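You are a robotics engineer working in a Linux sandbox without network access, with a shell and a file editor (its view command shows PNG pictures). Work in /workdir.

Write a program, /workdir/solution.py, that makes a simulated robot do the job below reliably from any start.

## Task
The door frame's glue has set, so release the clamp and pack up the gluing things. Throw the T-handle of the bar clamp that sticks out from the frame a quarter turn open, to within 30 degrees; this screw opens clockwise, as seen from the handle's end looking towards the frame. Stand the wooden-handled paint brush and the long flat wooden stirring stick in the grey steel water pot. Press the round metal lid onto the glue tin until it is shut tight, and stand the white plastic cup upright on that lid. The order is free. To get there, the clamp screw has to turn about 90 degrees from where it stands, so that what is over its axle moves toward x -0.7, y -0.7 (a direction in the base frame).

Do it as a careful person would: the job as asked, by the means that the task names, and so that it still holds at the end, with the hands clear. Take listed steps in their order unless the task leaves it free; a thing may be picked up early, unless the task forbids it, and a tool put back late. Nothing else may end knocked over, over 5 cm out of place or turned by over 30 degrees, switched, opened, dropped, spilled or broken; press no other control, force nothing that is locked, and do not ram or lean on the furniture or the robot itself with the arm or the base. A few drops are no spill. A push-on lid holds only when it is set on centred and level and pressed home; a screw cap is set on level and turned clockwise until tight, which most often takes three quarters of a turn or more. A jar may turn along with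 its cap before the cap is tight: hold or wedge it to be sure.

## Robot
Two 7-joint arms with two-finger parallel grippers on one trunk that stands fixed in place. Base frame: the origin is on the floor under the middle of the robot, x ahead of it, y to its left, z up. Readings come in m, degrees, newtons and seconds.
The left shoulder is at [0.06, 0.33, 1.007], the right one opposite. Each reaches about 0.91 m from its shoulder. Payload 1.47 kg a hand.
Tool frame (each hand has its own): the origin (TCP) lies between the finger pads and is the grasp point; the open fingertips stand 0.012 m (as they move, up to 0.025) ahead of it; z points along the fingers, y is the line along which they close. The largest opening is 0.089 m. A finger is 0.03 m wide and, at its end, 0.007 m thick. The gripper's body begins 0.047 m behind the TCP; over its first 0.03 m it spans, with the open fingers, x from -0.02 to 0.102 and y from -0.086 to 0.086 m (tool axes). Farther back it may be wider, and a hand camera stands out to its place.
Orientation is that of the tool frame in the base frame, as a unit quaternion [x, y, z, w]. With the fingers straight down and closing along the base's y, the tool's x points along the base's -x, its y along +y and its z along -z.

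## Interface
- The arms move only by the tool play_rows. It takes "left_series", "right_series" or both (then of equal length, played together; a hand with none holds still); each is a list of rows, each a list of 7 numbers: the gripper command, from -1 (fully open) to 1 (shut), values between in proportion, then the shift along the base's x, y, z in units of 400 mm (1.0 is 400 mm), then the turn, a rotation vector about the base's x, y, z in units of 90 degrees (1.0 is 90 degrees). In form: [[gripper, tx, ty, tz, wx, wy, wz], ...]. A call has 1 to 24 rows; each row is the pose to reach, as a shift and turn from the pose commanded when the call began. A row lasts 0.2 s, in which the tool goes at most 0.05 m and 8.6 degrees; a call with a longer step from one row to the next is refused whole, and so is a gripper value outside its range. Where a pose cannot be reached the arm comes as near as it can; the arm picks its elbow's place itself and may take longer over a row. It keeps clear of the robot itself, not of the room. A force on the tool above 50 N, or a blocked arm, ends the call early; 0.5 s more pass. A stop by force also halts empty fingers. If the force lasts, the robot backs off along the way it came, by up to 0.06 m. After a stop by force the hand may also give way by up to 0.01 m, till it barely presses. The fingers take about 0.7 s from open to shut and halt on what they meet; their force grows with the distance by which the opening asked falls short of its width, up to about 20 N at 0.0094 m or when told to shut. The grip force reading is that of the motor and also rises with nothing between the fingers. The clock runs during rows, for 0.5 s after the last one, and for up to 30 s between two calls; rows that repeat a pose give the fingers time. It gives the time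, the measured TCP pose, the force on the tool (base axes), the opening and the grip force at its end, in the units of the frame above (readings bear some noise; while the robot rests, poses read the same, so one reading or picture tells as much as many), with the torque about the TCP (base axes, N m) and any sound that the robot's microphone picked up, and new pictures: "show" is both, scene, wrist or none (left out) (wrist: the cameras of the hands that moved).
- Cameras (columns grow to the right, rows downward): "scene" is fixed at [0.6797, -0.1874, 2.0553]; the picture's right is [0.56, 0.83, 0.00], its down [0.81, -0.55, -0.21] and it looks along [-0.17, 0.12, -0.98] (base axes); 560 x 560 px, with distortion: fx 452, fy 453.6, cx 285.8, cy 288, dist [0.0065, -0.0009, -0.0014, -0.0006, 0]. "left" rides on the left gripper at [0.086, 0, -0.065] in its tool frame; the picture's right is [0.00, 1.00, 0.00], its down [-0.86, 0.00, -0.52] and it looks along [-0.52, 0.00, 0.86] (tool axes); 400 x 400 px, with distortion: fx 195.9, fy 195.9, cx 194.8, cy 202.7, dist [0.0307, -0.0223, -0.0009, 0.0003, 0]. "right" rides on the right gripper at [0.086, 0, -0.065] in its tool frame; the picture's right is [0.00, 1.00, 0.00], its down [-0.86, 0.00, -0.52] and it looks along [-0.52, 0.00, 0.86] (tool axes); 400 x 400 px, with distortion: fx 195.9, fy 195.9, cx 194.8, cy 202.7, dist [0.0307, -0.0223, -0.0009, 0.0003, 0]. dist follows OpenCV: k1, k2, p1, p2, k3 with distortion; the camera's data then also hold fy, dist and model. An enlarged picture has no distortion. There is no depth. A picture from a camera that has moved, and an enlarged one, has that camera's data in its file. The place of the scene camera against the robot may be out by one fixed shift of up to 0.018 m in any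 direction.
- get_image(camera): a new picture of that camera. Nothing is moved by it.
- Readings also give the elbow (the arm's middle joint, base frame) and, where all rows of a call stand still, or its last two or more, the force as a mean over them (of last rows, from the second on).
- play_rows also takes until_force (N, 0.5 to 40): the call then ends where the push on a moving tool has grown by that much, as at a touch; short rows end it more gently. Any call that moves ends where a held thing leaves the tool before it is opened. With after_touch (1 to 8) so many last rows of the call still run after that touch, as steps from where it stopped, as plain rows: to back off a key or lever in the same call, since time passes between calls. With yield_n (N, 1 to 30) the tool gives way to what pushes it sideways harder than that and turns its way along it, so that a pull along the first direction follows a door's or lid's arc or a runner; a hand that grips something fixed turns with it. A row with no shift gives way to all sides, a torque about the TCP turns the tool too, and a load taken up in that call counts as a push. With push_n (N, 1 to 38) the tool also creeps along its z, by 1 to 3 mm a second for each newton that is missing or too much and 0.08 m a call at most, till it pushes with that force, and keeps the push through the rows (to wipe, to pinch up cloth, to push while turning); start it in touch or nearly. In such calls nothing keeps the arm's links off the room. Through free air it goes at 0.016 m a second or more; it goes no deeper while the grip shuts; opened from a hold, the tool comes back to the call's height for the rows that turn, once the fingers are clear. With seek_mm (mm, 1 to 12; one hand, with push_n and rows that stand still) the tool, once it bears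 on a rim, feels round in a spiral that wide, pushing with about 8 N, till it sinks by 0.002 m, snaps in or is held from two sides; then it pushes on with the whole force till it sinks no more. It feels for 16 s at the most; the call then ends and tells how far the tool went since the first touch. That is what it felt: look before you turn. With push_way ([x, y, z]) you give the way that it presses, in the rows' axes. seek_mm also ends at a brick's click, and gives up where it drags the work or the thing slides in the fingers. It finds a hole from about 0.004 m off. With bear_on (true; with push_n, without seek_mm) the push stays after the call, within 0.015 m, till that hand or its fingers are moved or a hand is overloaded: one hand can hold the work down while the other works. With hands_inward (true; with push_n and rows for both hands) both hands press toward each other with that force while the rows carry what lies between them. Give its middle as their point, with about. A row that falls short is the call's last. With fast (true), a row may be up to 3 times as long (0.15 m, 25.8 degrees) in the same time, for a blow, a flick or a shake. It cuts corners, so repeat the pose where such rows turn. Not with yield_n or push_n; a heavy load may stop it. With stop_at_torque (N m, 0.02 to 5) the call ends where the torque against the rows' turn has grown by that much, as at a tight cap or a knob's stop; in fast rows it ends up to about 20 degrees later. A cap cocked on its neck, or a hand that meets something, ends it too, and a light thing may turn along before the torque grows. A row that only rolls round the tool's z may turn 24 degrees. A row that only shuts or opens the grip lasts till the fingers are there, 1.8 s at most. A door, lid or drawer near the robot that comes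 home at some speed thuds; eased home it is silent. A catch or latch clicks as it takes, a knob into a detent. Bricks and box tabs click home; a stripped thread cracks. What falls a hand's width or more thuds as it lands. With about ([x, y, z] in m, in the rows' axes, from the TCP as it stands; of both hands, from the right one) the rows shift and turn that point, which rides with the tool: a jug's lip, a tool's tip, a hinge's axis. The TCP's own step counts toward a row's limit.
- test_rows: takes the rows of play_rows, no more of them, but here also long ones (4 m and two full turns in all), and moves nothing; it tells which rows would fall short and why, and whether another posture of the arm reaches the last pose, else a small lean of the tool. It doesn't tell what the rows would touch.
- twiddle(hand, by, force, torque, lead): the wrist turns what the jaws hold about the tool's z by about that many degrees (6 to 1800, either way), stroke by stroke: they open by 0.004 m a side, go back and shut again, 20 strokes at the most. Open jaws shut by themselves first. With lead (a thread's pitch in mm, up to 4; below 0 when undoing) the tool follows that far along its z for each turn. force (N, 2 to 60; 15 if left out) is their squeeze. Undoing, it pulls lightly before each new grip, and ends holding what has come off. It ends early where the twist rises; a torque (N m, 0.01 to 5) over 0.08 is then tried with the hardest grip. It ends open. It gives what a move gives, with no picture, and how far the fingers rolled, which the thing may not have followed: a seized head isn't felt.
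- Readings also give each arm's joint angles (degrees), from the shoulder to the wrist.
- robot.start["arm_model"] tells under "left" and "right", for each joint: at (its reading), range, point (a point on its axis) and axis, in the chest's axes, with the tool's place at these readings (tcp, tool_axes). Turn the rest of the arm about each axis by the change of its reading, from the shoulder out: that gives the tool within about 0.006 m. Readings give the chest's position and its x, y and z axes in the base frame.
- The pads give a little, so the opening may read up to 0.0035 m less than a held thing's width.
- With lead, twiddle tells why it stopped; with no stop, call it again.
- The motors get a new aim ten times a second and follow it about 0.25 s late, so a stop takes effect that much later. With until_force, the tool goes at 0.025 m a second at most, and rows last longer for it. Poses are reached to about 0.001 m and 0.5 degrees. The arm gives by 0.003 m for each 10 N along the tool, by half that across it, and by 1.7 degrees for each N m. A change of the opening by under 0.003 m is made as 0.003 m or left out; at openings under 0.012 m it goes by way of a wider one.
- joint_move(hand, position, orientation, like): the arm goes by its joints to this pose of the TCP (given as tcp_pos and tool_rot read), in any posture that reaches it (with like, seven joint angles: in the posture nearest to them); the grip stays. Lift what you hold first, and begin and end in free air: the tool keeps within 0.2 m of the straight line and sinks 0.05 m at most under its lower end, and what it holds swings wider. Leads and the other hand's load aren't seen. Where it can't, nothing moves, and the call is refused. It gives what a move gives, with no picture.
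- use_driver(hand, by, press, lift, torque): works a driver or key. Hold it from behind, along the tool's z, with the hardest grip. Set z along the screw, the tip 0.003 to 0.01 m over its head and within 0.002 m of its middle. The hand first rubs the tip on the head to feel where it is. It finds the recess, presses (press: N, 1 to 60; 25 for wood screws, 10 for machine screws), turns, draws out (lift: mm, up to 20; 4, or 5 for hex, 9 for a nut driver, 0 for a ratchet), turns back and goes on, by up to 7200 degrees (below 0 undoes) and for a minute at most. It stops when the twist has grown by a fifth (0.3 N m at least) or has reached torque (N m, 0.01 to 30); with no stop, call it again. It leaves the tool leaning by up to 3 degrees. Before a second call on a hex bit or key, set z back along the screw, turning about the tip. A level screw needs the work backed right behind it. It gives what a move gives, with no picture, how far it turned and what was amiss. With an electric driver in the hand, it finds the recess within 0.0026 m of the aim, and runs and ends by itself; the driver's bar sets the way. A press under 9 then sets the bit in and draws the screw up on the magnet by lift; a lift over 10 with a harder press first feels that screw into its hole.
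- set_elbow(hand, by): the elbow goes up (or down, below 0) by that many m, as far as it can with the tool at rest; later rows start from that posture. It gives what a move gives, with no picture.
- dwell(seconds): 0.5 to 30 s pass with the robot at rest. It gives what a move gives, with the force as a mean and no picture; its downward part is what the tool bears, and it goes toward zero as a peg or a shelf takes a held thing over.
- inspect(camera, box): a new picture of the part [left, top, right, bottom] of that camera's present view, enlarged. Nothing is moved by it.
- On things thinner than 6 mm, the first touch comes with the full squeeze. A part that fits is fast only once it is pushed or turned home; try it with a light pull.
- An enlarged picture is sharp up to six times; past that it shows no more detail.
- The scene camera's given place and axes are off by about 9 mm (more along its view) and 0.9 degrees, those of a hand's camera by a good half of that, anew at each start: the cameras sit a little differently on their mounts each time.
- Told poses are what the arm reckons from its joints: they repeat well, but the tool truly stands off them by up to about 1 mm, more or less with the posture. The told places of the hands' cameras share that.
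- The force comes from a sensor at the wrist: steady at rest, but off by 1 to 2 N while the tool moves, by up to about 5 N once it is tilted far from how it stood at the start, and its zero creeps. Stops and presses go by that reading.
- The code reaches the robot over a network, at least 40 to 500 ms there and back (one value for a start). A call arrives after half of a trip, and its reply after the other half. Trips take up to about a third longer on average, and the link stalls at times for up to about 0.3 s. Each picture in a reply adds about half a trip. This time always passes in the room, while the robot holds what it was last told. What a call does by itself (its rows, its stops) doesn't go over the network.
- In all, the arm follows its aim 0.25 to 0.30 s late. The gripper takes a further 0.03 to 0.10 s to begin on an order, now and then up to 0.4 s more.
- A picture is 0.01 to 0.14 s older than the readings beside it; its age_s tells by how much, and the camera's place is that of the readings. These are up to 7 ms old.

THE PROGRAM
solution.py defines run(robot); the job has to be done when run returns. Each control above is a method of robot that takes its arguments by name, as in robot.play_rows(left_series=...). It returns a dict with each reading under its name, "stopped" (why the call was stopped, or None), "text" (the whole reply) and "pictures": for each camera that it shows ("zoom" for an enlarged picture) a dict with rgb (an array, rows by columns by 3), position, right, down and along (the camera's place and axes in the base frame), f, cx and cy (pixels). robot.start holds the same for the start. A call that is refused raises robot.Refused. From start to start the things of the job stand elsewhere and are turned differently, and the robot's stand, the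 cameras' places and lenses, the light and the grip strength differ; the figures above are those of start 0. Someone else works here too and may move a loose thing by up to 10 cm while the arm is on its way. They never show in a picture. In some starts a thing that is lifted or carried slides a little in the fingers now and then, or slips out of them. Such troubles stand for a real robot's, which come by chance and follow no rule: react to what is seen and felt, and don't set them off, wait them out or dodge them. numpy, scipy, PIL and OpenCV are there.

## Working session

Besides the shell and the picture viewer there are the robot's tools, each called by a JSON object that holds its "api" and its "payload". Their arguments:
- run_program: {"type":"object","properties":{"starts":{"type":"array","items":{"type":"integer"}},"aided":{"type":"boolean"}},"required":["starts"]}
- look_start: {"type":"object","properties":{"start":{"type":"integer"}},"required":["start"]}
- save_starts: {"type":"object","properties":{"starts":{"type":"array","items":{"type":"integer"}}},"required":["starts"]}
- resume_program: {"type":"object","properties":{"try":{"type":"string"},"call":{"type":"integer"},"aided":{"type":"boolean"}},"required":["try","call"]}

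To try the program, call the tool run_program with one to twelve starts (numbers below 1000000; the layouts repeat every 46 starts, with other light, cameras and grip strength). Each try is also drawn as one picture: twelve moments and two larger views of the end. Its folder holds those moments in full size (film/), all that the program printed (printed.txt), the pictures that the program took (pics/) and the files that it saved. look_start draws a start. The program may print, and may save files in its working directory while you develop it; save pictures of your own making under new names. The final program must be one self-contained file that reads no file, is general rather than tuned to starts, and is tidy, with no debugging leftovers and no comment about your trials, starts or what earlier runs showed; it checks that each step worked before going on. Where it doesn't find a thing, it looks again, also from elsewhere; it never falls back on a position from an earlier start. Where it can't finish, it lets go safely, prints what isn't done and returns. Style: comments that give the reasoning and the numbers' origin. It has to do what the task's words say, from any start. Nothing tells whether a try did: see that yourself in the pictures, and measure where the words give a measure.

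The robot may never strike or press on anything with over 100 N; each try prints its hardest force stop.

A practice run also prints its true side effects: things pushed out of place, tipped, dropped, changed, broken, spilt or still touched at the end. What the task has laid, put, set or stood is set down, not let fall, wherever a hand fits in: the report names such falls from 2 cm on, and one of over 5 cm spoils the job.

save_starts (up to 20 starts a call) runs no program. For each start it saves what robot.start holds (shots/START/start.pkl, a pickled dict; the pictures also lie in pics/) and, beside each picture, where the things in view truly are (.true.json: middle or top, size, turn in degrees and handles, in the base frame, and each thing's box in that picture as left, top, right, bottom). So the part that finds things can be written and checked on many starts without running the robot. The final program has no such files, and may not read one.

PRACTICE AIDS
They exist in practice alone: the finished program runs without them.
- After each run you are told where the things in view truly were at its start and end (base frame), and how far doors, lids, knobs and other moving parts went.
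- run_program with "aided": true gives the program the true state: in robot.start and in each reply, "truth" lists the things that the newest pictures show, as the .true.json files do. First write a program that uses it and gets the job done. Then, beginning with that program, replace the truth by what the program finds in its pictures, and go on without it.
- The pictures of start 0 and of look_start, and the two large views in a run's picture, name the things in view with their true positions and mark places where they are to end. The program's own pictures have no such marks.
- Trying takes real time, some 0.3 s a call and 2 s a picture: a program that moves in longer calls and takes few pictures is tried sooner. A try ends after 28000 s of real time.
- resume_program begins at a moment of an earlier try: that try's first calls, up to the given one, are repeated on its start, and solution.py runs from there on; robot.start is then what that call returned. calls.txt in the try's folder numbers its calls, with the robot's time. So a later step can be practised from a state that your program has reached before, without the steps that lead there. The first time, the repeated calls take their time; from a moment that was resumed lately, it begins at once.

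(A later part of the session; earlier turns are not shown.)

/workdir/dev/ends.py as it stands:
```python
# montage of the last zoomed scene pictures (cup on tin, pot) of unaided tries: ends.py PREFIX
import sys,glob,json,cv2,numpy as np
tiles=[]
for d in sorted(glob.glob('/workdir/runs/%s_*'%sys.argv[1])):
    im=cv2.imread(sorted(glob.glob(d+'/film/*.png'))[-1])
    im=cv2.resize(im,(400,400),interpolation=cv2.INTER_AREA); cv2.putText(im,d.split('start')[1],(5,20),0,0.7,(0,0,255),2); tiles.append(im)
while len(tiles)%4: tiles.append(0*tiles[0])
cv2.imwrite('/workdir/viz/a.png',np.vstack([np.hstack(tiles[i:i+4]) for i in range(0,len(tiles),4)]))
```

View /workdir/viz/a.png

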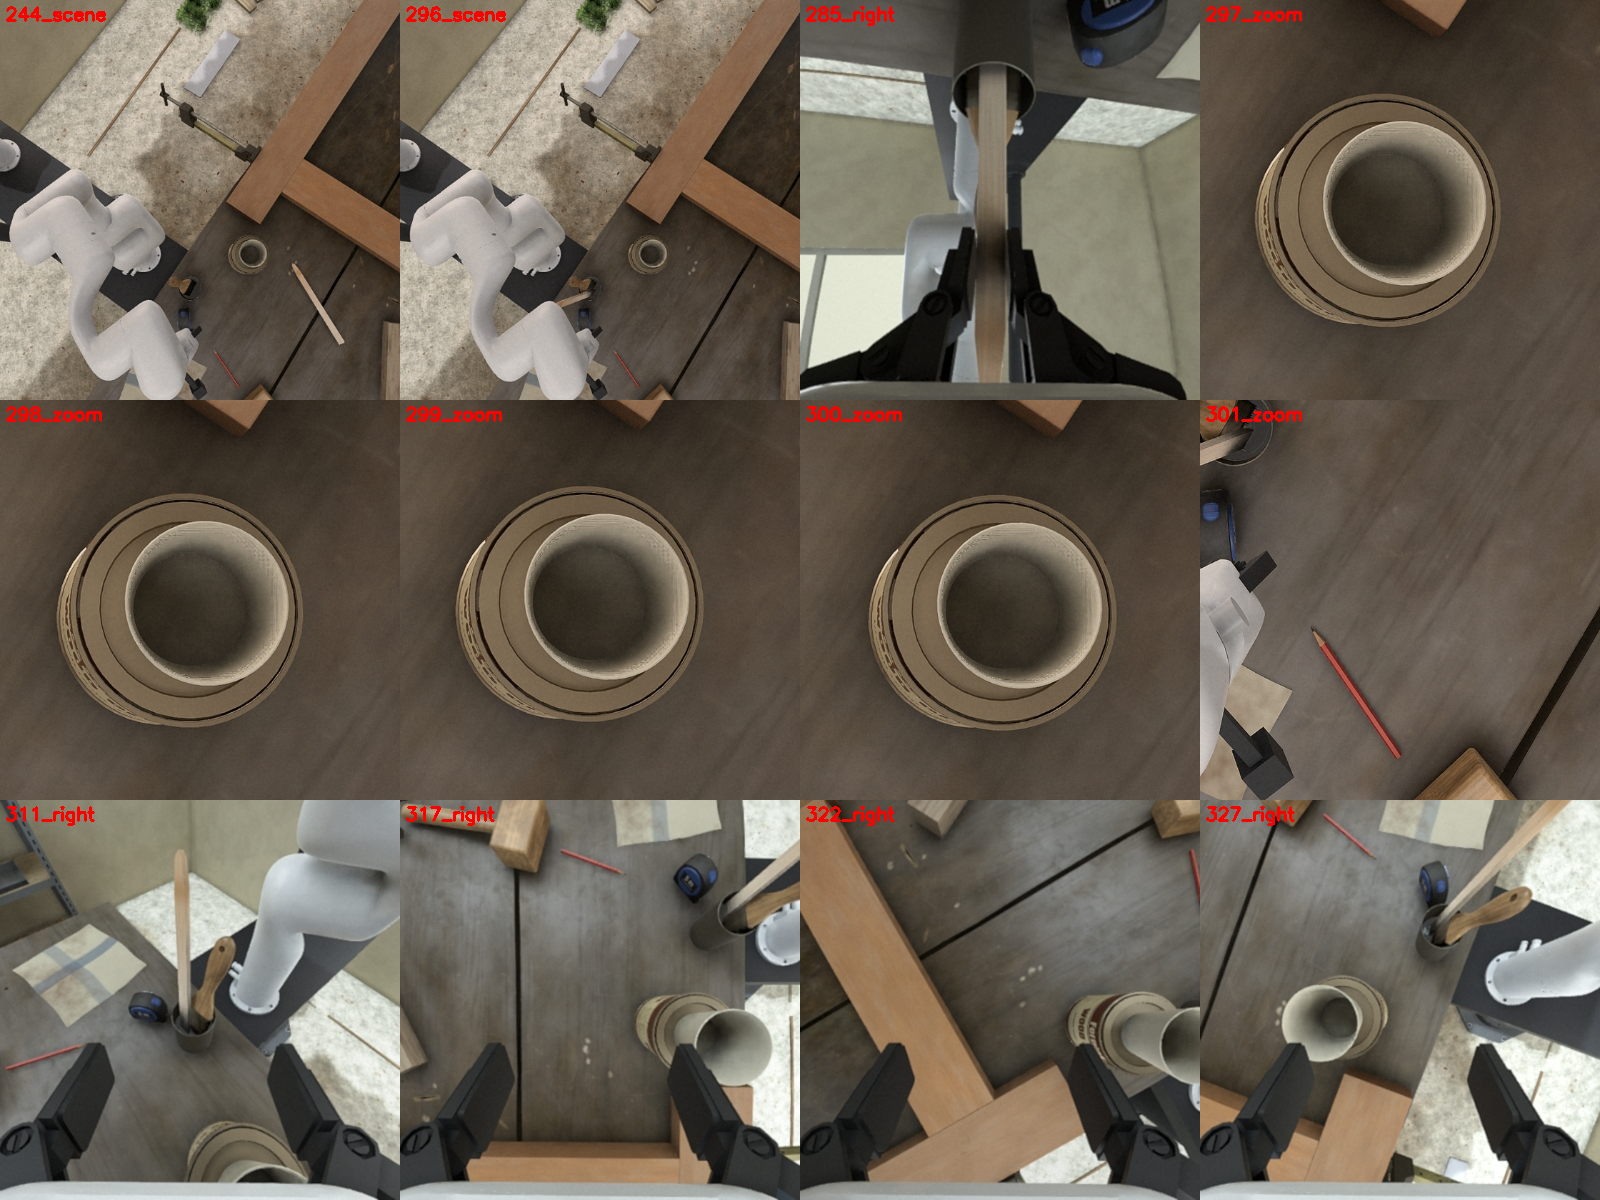

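```bash
cd /workdir; cmp solution.py solution_v11.py
```

```text
(no output)
```

{"api": "run_program", "payload": {"starts": [1095,1096,1097,1098,1099,1100,1101,1102,1103,1104,1105,1106]}}

```text
start 1095: the program ran to its end; ended at 352 s after 283 calls; force stops 0; side effects: none; picture: runs/053_start1095/film.png
truly, at the start (base frame, m): clamp screw middle [0.495, 0.322, 0.824], turned to -0.0 degrees (shut -5400.0, open 1980.0); paint brush middle [0.676, -0.405, 0.808], turned -124.0 degrees; brush water pot middle [0.497, -0.468, 0.847], turned 116.0 degrees; glue tin middle [0.442, -0.303, 0.869], turned -158.0 degrees; stirring stick middle [0.786, -0.438, 0.804], turned -145.0 degrees; glue cup middle [0.843, -0.226, 0.838], turned -18.0 degrees; tin lid middle [0.665, -0.085, 0.847], turned 45.0 degrees; tape measure middle [0.354, -0.396, 0.833], turned 85.0 degrees; red pencil middle [0.463, -0.58, 0.803], turned 115.0 degrees; cotton rag middle [0.24, -0.591, 0.801], its own corners [[0.266, -0.757, 0.801], [0.4, -0.56, 0.801], [0.218, -0.434, 0.801], [0.084, -0.63, 0.801]], 100% lying open
truly, at the end (base frame, m): clamp screw middle [0.496, 0.321, 0.824], turned to 89.6 degrees (shut -5400.0, open 1980.0); paint brush middle [0.487, -0.488, 0.908], turned 64.0 degrees; brush water pot middle [0.496, -0.469, 0.847], turned 116.0 degrees; glue tin middle [0.442, -0.303, 0.869], turned -158.0 degrees; stirring stick middle [0.495, -0.489, 0.948], turned -106.0 degrees; glue cup middle [0.442, -0.304, 0.98], turned -18.0 degrees; tin lid middle [0.442, -0.303, 0.938], turned 45.0 degrees
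truly, parts that move: clamp screw turns from -5400 (shut) to 1980 (open) degrees: -0 at the start, -0 to 89.6 on the way, 89.6 at the end; clamp jaw slides from -60 (shut) to 22 (open) mm: -0 at the start, -0 to 1 on the way, 1 at the end

start 1096: the program ran to its end; ended at 326 s after 277 calls; force stops 0; side effects: none; picture: runs/053_start1096/film.png
truly, at the start (base frame, m): clamp screw middle [0.495, 0.322, 0.824], turned to -0.0 degrees (shut -5400.0, open 1980.0); paint brush middle [0.614, -0.448, 0.808], turned -145.0 degrees; brush water pot middle [0.489, -0.402, 0.847], turned -156.0 degrees; glue tin middle [0.554, -0.184, 0.869], turned 40.0 degrees; stirring stick middle [0.848, -0.498, 0.804], turned 34.0 degrees; glue cup middle [0.696, -0.234, 0.838], turned 173.0 degrees; tin lid middle [0.665, -0.085, 0.847], turned 45.0 degrees; tape measure middle [0.354, -0.396, 0.833], turned 85.0 degrees; clamp jaw middle [0.678, 0.137, 0.784], slid to -0.0 (shut -0.06, open 0.022)
truly, at the end (base frame, m): clamp screw middle [0.496, 0.321, 0.824], turned to 90.5 degrees (shut -5400.0, open 1980.0); paint brush middle [0.485, -0.381, 0.908], turned -79.0 degrees; brush water pot middle [0.489, -0.402, 0.847], turned -156.0 degrees; glue tin middle [0.554, -0.184, 0.869], turned 40.0 degrees; stirring stick middle [0.525, -0.38, 0.94], turned -132.0 degrees; glue cup middle [0.554, -0.184, 0.98], turned 173.0 degrees; tin lid middle [0.554, -0.184, 0.938], turned 45.0 degrees
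truly, parts that move: clamp screw turns from -5400 (shut) to 1980 (open) degrees: -0 at the start, -0 to 90.5 on the way, 90.5 at the end; clamp jaw slides from -60 (shut) to 22 (open) mm: -0 at the start, -0 to 1 on the way, 1 at the end

start 1097: the program ran to its end; ended at 348 s after 287 calls; force stops 0; side effects: none; picture: runs/053_start1097/film.png
truly, at the start (base frame, m): clamp screw middle [0.46, 0.286, 0.824], turned to -0.0 degrees (shut -5400.0, open 1980.0); paint brush middle [0.539, -0.482, 0.808], turned 108.0 degrees; brush water pot middle [0.381, -0.311, 0.847], turned -82.0 degrees; glue tin middle [0.473, -0.223, 0.869], turned 130.0 degrees; stirring stick middle [0.693, -0.431, 0.804], turned 147.0 degrees; glue cup middle [0.811, -0.319, 0.838], turned -17.0 degrees; tin lid middle [0.629, -0.12, 0.847], turned 45.0 degrees; tape measure middle [0.318, -0.431, 0.833], turned 85.0 degrees
truly, at the end (base frame, m): clamp screw middle [0.46, 0.286, 0.824], turned to 88.7 degrees (shut -5400.0, open 1980.0); paint brush middle [0.369, -0.293, 0.908], turned -57.0 degrees; brush water pot middle [0.381, -0.311, 0.847], turned -82.0 degrees; glue tin middle [0.473, -0.223, 0.869], turned 130.0 degrees; stirring stick middle [0.342, -0.318, 0.943], turned 171.0 degrees; glue cup middle [0.473, -0.222, 0.98], turned -17.0 degrees; tin lid middle [0.473, -0.223, 0.938], turned 45.0 degrees; cotton rag middle [0.204, -0.627, 0.801], its own corners [[0.231, -0.792, 0.801], [0.364, -0.595, 0.801], [0.182, -0.469, 0.801], [0.049, -0.666, 0.801]], 100% lying open
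truly, parts that move: clamp screw turns from -5400 (shut) to 1980 (open) degrees: -0 at the start, -0 to 88.7 on the way, 88.7 at the end; clamp jaw slides from -60 (shut) to 22 (open) mm: -0 at the start, -0 to 1 on the way, 1 at the end
stick: right arm: stopped in row 6 (right hand): the held thing left the tool; the commanded pose is now the measured one

start 1098: the program ran to its end; ended at 374 s after 308 calls; force stops 0; side effects: none; picture: runs/053_start1098/film.png
truly, at the start (base frame, m): clamp screw middle [0.495, 0.322, 0.824], turned to -0.0 degrees (shut -5400.0, open 1980.0); paint brush middle [0.655, -0.456, 0.808], turned 169.0 degrees; brush water pot middle [0.411, -0.275, 0.847], turned -134.0 degrees; glue tin middle [0.523, -0.198, 0.869], turned 51.0 degrees; stirring stick middle [0.751, -0.321, 0.804], turned -47.0 degrees; glue cup middle [0.784, -0.183, 0.838], turned -24.0 degrees; tin lid middle [0.665, -0.085, 0.847], turned 45.0 degrees; tape measure middle [0.354, -0.396, 0.833], turned 85.0 degrees; clamp jaw middle [0.678, 0.137, 0.784], slid to -0.0 (shut -0.06, open 0.022)
truly, at the end (base frame, m): clamp screw middle [0.496, 0.321, 0.824], turned to 91.4 degrees (shut -5400.0, open 1980.0); paint brush middle [0.399, -0.256, 0.908], turned -58.0 degrees; brush water pot middle [0.41, -0.275, 0.847], turned -134.0 degrees; glue tin middle [0.523, -0.198, 0.869], turned 51.0 degrees; stirring stick middle [0.401, -0.256, 0.948], turned -59.0 degrees; glue cup middle [0.521, -0.196, 0.98], turned -29.0 degrees; tin lid middle [0.523, -0.198, 0.938], turned 44.0 degrees
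truly, parts that move: clamp screw turns from -5400 (shut) to 1980 (open) degrees: -0 at the start, -0 to 91.4 on the way, 91.4 at the end; clamp jaw slides from -60 (shut) to 22 (open) mm: -0 at the start, -0 to 1 on the way, 1 at the end
brush: right arm: stopped in row 13 (right hand): the held thing left the tool; the commanded pose is now the measured one

start 1099: the program ran to its end; ended at 410 s after 330 calls; force stops 0; side effects: none; picture: runs/053_start1099/film.png
truly, at the start (base frame, m): clamp screw middle [0.495, 0.322, 0.824], turned to -0.0 degrees (shut -5400.0, open 1980.0); paint brush middle [0.682, -0.464, 0.808], turned 69.0 degrees; brush water pot middle [0.467, -0.324, 0.847], turned -90.0 degrees; glue tin middle [0.572, -0.18, 0.869], turned -51.0 degrees; stirring stick middle [0.81, -0.343, 0.804], turned 135.0 degrees; glue cup middle [0.806, -0.195, 0.838], turned -48.0 degrees; tin lid middle [0.665, -0.085, 0.847], turned 45.0 degrees; tape measure middle [0.354, -0.396, 0.833], turned 85.0 degrees
truly, at the end (base frame, m): clamp screw middle [0.496, 0.321, 0.824], turned to 90.4 degrees (shut -5400.0, open 1980.0); paint brush middle [0.47, -0.343, 0.909], turned 100.0 degrees; brush water pot middle [0.467, -0.324, 0.847], turned -90.0 degrees; glue tin middle [0.572, -0.18, 0.869], turned -51.0 degrees; stirring stick middle [0.504, -0.333, 0.944], turned -36.0 degrees; glue cup middle [0.572, -0.18, 0.98], turned -48.0 degrees; tin lid middle [0.572, -0.18, 0.938], turned 49.0 degrees
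truly, parts that move: clamp screw turns from -5400 (shut) to 1980 (open) degrees: -0 at the start, -0 to 90.4 on the way, 90.4 at the end; clamp jaw slides from -60 (shut) to 22 (open) mm: -0 at the start, -0 to 1 on the way, 1 at the end
brush: right arm: stopped in row 4 (right hand): the held thing left the tool; the commanded pose is now the measured one
brush: right arm: stopped in row 8 (right hand): the held thing left the tool; the commanded pose is now the measured one

start 1100: the program ran to its end; ended at 376 s after 283 calls; force stops 0; side effects: none; picture: runs/053_start1100/film.png
truly, at the start (base frame, m): clamp screw middle [0.53, 0.286, 0.824], turned to -0.0 degrees (shut -5400.0, open 1980.0); paint brush middle [0.675, -0.404, 0.808], turned 129.0 degrees; brush water pot middle [0.597, -0.511, 0.847], turned 56.0 degrees; glue tin middle [0.517, -0.286, 0.869], turned -56.0 degrees; stirring stick middle [0.73, -0.318, 0.804], turned 135.0 degrees; glue cup middle [0.877, -0.274, 0.838], turned 71.0 degrees; tin lid middle [0.7, -0.12, 0.847], turned 45.0 degrees; tape measure middle [0.389, -0.431, 0.833], turned 85.0 degrees
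truly, at the end (base frame, m): clamp screw middle [0.531, 0.286, 0.824], turned to 89.4 degrees (shut -5400.0, open 1980.0); paint brush middle [0.609, -0.494, 0.908], turned -125.0 degrees; brush water pot middle [0.597, -0.511, 0.847], turned 56.0 degrees; glue tin middle [0.517, -0.287, 0.869], turned -56.0 degrees; stirring stick middle [0.576, -0.477, 0.943], turned 103.0 degrees; glue cup middle [0.518, -0.286, 0.98], turned 31.0 degrees; tin lid middle [0.517, -0.287, 0.938], turned 45.0 degrees
truly, parts that move: clamp screw turns from -5400 (shut) to 1980 (open) degrees: -0 at the start, -0 to 89.4 on the way, 89.4 at the end; clamp jaw slides from -60 (shut) to 22 (open) mm: -0 at the start, -0 to 1 on the way, 1 at the end
cup: the cup does not yet stand on the middle of the lid

start 1101: the program ran to its end; ended at 407 s after 318 calls; force stops 0; side effects: none; picture: runs/053_start1101/film.png
truly, at the start (base frame, m): clamp screw middle [0.495, 0.322, 0.824], turned to -0.0 degrees (shut -5400.0, open 1980.0); paint brush middle [0.572, -0.465, 0.808], turned -51.0 degrees; brush water pot middle [0.486, -0.288, 0.847], turned -34.0 degrees; glue tin middle [0.566, -0.173, 0.869], turned -40.0 degrees; stirring stick middle [0.773, -0.367, 0.804], turned 161.0 degrees; glue cup middle [0.824, -0.226, 0.838], turned 32.0 degrees; tin lid middle [0.665, -0.085, 0.847], turned 45.0 degrees; tape measure middle [0.354, -0.396, 0.833], turned 85.0 degrees
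truly, at the end (base frame, m): clamp screw middle [0.496, 0.321, 0.824], turned to 90.1 degrees (shut -5400.0, open 1980.0); paint brush middle [0.49, -0.268, 0.909], turned -101.0 degrees; brush water pot middle [0.486, -0.287, 0.847], turned -34.0 degrees; glue tin middle [0.566, -0.173, 0.869], turned -40.0 degrees; stirring stick middle [0.501, -0.272, 0.948], turned 63.0 degrees; glue cup middle [0.566, -0.173, 0.98], turned 29.0 degrees; tin lid middle [0.566, -0.173, 0.938], turned 48.0 degrees
truly, parts that move: clamp screw turns from -5400 (shut) to 1980 (open) degrees: -0 at the start, -0 to 90.1 on the way, 90.1 at the end; clamp jaw slides from -60 (shut) to 22 (open) mm: -0 at the start, -0 to 1 on the way, 1 at the end
stick: the stick is not where it was
stick: right arm: stopped in row 5 (right hand): the held thing left the tool; the commanded pose is now the measured one

start 1102: the program ran to its end; ended at 335 s after 266 calls; force stops 0; side effects: none; picture: runs/053_start1102/film.png
truly, at the start (base frame, m): clamp screw middle [0.495, 0.322, 0.824], turned to -0.0 degrees (shut -5400.0, open 1980.0); paint brush middle [0.614, -0.383, 0.808], turned -158.0 degrees; brush water pot middle [0.431, -0.318, 0.847], turned 45.0 degrees; glue tin middle [0.476, -0.204, 0.869], turned 132.0 degrees; stirring stick middle [0.789, -0.48, 0.804], turned 43.0 degrees; glue cup middle [0.798, -0.184, 0.838], turned 33.0 degrees; tin lid middle [0.665, -0.085, 0.847], turned 45.0 degrees; tape measure middle [0.354, -0.396, 0.833], turned 85.0 degrees
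truly, at the end (base frame, m): clamp screw middle [0.496, 0.321, 0.824], turned to 90.6 degrees (shut -5400.0, open 1980.0); paint brush middle [0.42, -0.3, 0.908], turned -58.0 degrees; brush water pot middle [0.431, -0.318, 0.847], turned 45.0 degrees; glue tin middle [0.476, -0.205, 0.869], turned 132.0 degrees; stirring stick middle [0.454, -0.285, 0.943], turned -102.0 degrees; glue cup middle [0.478, -0.206, 0.98], turned 34.0 degrees; tin lid middle [0.476, -0.205, 0.938], turned 44.0 degrees
truly, parts that move: clamp screw turns from -5400 (shut) to 1980 (open) degrees: -0 at the start, -0 to 90.6 on the way, 90.6 at the end; clamp jaw slides from -60 (shut) to 22 (open) mm: -0 at the start, -0 to 1 on the way, 1 at the end

start 1103: the program ran to its end; ended at 325 s after 261 calls; force stops 0; side effects: none; picture: runs/053_start1103/film.png
truly, at the start (base frame, m): clamp screw middle [0.495, 0.322, 0.824], turned to -0.0 degrees (shut -5400.0, open 1980.0); paint brush middle [0.716, -0.281, 0.808], turned -145.0 degrees; brush water pot middle [0.522, -0.426, 0.847], turned 56.0 degrees; glue tin middle [0.447, -0.214, 0.869], turned -52.0 degrees; stirring stick middle [0.732, -0.517, 0.804], turned 39.0 degrees; glue cup middle [0.867, -0.297, 0.838], turned -44.0 degrees; tin lid middle [0.665, -0.085, 0.847], turned 45.0 degrees; tape measure middle [0.354, -0.396, 0.833], turned 85.0 degrees
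truly, at the end (base frame, m): clamp screw middle [0.496, 0.321, 0.824], turned to 90.9 degrees (shut -5400.0, open 1980.0); paint brush middle [0.525, -0.409, 0.914], turned -99.0 degrees; brush water pot middle [0.522, -0.426, 0.847], turned 56.0 degrees; glue tin middle [0.447, -0.213, 0.869], turned -52.0 degrees; stirring stick middle [0.526, -0.418, 0.953], turned -105.0 degrees; glue cup middle [0.447, -0.214, 0.98], turned -44.0 degrees; tin lid middle [0.447, -0.213, 0.938], turned 41.0 degrees
truly, parts that move: clamp screw turns from -5400 (shut) to 1980 (open) degrees: -0 at the start, -0 to 90.9 on the way, 90.9 at the end; clamp jaw slides from -60 (shut) to 22 (open) mm: -0 at the start, -0 to 1 on the way, 1 at the end

start 1104: the program ran to its end; ended at 429 s after 290 calls; force stops 0; side effects: none; picture: runs/053_start1104/film.png
truly, at the start (base frame, m): clamp screw middle [0.495, 0.322, 0.824], turned to -0.0 degrees (shut -5400.0, open 1980.0); paint brush middle [0.546, -0.461, 0.808], turned -53.0 degrees; brush water pot middle [0.38, -0.27, 0.847], turned -37.0 degrees; glue tin middle [0.551, -0.158, 0.869], turned 52.0 degrees; stirring stick middle [0.785, -0.437, 0.804], turned 176.0 degrees; glue cup middle [0.773, -0.154, 0.838], turned 52.0 degrees; tin lid middle [0.665, -0.085, 0.847], turned 45.0 degrees; tape measure middle [0.354, -0.396, 0.833], turned 85.0 degrees; clamp jaw middle [0.678, 0.137, 0.784], slid to -0.0 (shut -0.06, open 0.022)
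truly, at the end (base frame, m): clamp screw middle [0.496, 0.321, 0.824], turned to 91.8 degrees (shut -5400.0, open 1980.0); paint brush middle [0.393, -0.285, 0.909], turned 130.0 degrees; brush water pot middle [0.381, -0.27, 0.847], turned -37.0 degrees; glue tin middle [0.551, -0.158, 0.869], turned 52.0 degrees; stirring stick middle [0.398, -0.279, 0.948], turned -40.0 degrees; glue cup middle [0.551, -0.156, 0.98], turned 53.0 degrees; tin lid middle [0.551, -0.158, 0.938], turned 47.0 degrees
truly, parts that move: clamp screw turns from -5400 (shut) to 1980 (open) degrees: -0 at the start, -0 to 91.8 on the way, 91.8 at the end; clamp jaw slides from -60 (shut) to 22 (open) mm: -0 at the start, -0 to 1 on the way, 1 at the end

start 1105: the program ran to its end; ended at 355 s after 287 calls; force stops 0; side effects: none; picture: runs/053_start1105/film.png
truly, at the start (base frame, m): clamp screw middle [0.53, 0.286, 0.824], turned to -0.0 degrees (shut -5400.0, open 1980.0); paint brush middle [0.751, -0.521, 0.808], turned -58.0 degrees; brush water pot middle [0.492, -0.481, 0.847], turned 39.0 degrees; glue tin middle [0.573, -0.248, 0.869], turned 45.0 degrees; stirring stick middle [0.811, -0.353, 0.804], turned 135.0 degrees; glue cup middle [0.807, -0.195, 0.838], turned 103.0 degrees; tin lid middle [0.7, -0.12, 0.847], turned 45.0 degrees; tape measure middle [0.389, -0.431, 0.833], turned 85.0 degrees
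truly, at the end (base frame, m): clamp screw middle [0.531, 0.286, 0.824], turned to 89.6 degrees (shut -5400.0, open 1980.0); paint brush middle [0.495, -0.501, 0.909], turned 98.0 degrees; brush water pot middle [0.492, -0.482, 0.847], turned 39.0 degrees; glue tin middle [0.572, -0.247, 0.869], turned 45.0 degrees; stirring stick middle [0.53, -0.491, 0.944], turned -36.0 degrees; glue cup middle [0.573, -0.247, 0.98], turned 103.0 degrees; tin lid middle [0.572, -0.247, 0.938], turned 47.0 degrees
truly, parts that move: clamp screw turns from -5400 (shut) to 1980 (open) degrees: -0 at the start, -0 to 89.6 on the way, 89.6 at the end; clamp jaw slides from -60 (shut) to 22 (open) mm: -0 at the start, -0 to 1 on the way, 1 at the end

start 1106: the program ran to its end; ended at 389 s after 308 calls; force stops 0; side effects: none; picture: runs/053_start1106/film.png
truly, at the start (base frame, m): clamp screw middle [0.627, -0.172, 0.824], turned to -0.0 degrees (shut -5400.0, open 1980.0); paint brush middle [0.171, -0.775, 0.808], turned -26.0 degrees; brush water pot middle [0.12, -0.543, 0.847], turned -24.0 degrees; glue tin middle [0.284, -0.523, 0.869], turned -36.0 degrees; stirring stick middle [0.37, -0.8, 0.804], turned 90.0 degrees; glue cup middle [0.499, -0.873, 0.838], turned 10.0 degrees; tin lid middle [0.46, -0.58, 0.847], turned 0.0 degrees; tape measure middle [0.02, -0.58, 0.833], turned 40.0 degrees; clamp jaw middle [0.626, -0.433, 0.784], slid to -0.0 (shut -0.06, open 0.022)
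truly, at the end (base frame, m): clamp screw middle [0.627, -0.173, 0.824], turned to 92.1 degrees (shut -5400.0, open 1980.0); paint brush middle [0.115, -0.523, 0.908], turned -76.0 degrees; brush water pot middle [0.12, -0.543, 0.847], turned -24.0 degrees; glue tin middle [0.284, -0.523, 0.869], turned -36.0 degrees; stirring stick middle [0.153, -0.52, 0.944], turned 55.0 degrees; glue cup middle [0.284, -0.524, 0.98], turned 11.0 degrees; tin lid middle [0.284, -0.523, 0.938], turned -20.0 degrees; tape measure middle [0.02, -0.58, 0.833], turned 40.0 degrees; cotton rag middle [-0.198, -0.638, 0.801], its own corners [[-0.297, -0.773, 0.801], [-0.063, -0.729, 0.801], [-0.103, -0.511, 0.801], [-0.336, -0.555, 0.801]], 100% lying open; red pencil middle [-0.033, -0.787, 0.803], turned 70.0 degrees
truly, parts that move: clamp screw turns from -5400 (shut) to 1980 (open) degrees: -0 at the start, -0 to 92.1 on the way, 92.1 at the end; clamp jaw slides from -60 (shut) to 22 (open) mm: -0 at the start, -0 to 1 on the way, 1 at the end
brush: right arm: stopped in row 5 (right hand): the held thing left the tool; the commanded pose is now the measured one
stick: right arm: stopped in row 10 (right hand): the held thing left the tool; the commanded pose is now the measured one
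```

```bash
cd /workdir; ls runs/053_start1100/pics/*.png | xargs -n1 basename | sed 's/.png//' | awk -F_ '$1>140 && $1<225' | tr '\n' ' '; python3 dev/ends.py 053
```

```text
142_right 149_right 152_right 155_right 171_scene 172_zoom 173_zoom 174_zoom 175_zoom 176_zoom 182_right 184_right 189_right 191_right 196_scene 197_zoom 211_right 212_zoom 219_scene 220_zoom 221_zoom 222_zoom 223_zoom 224_scene 
```

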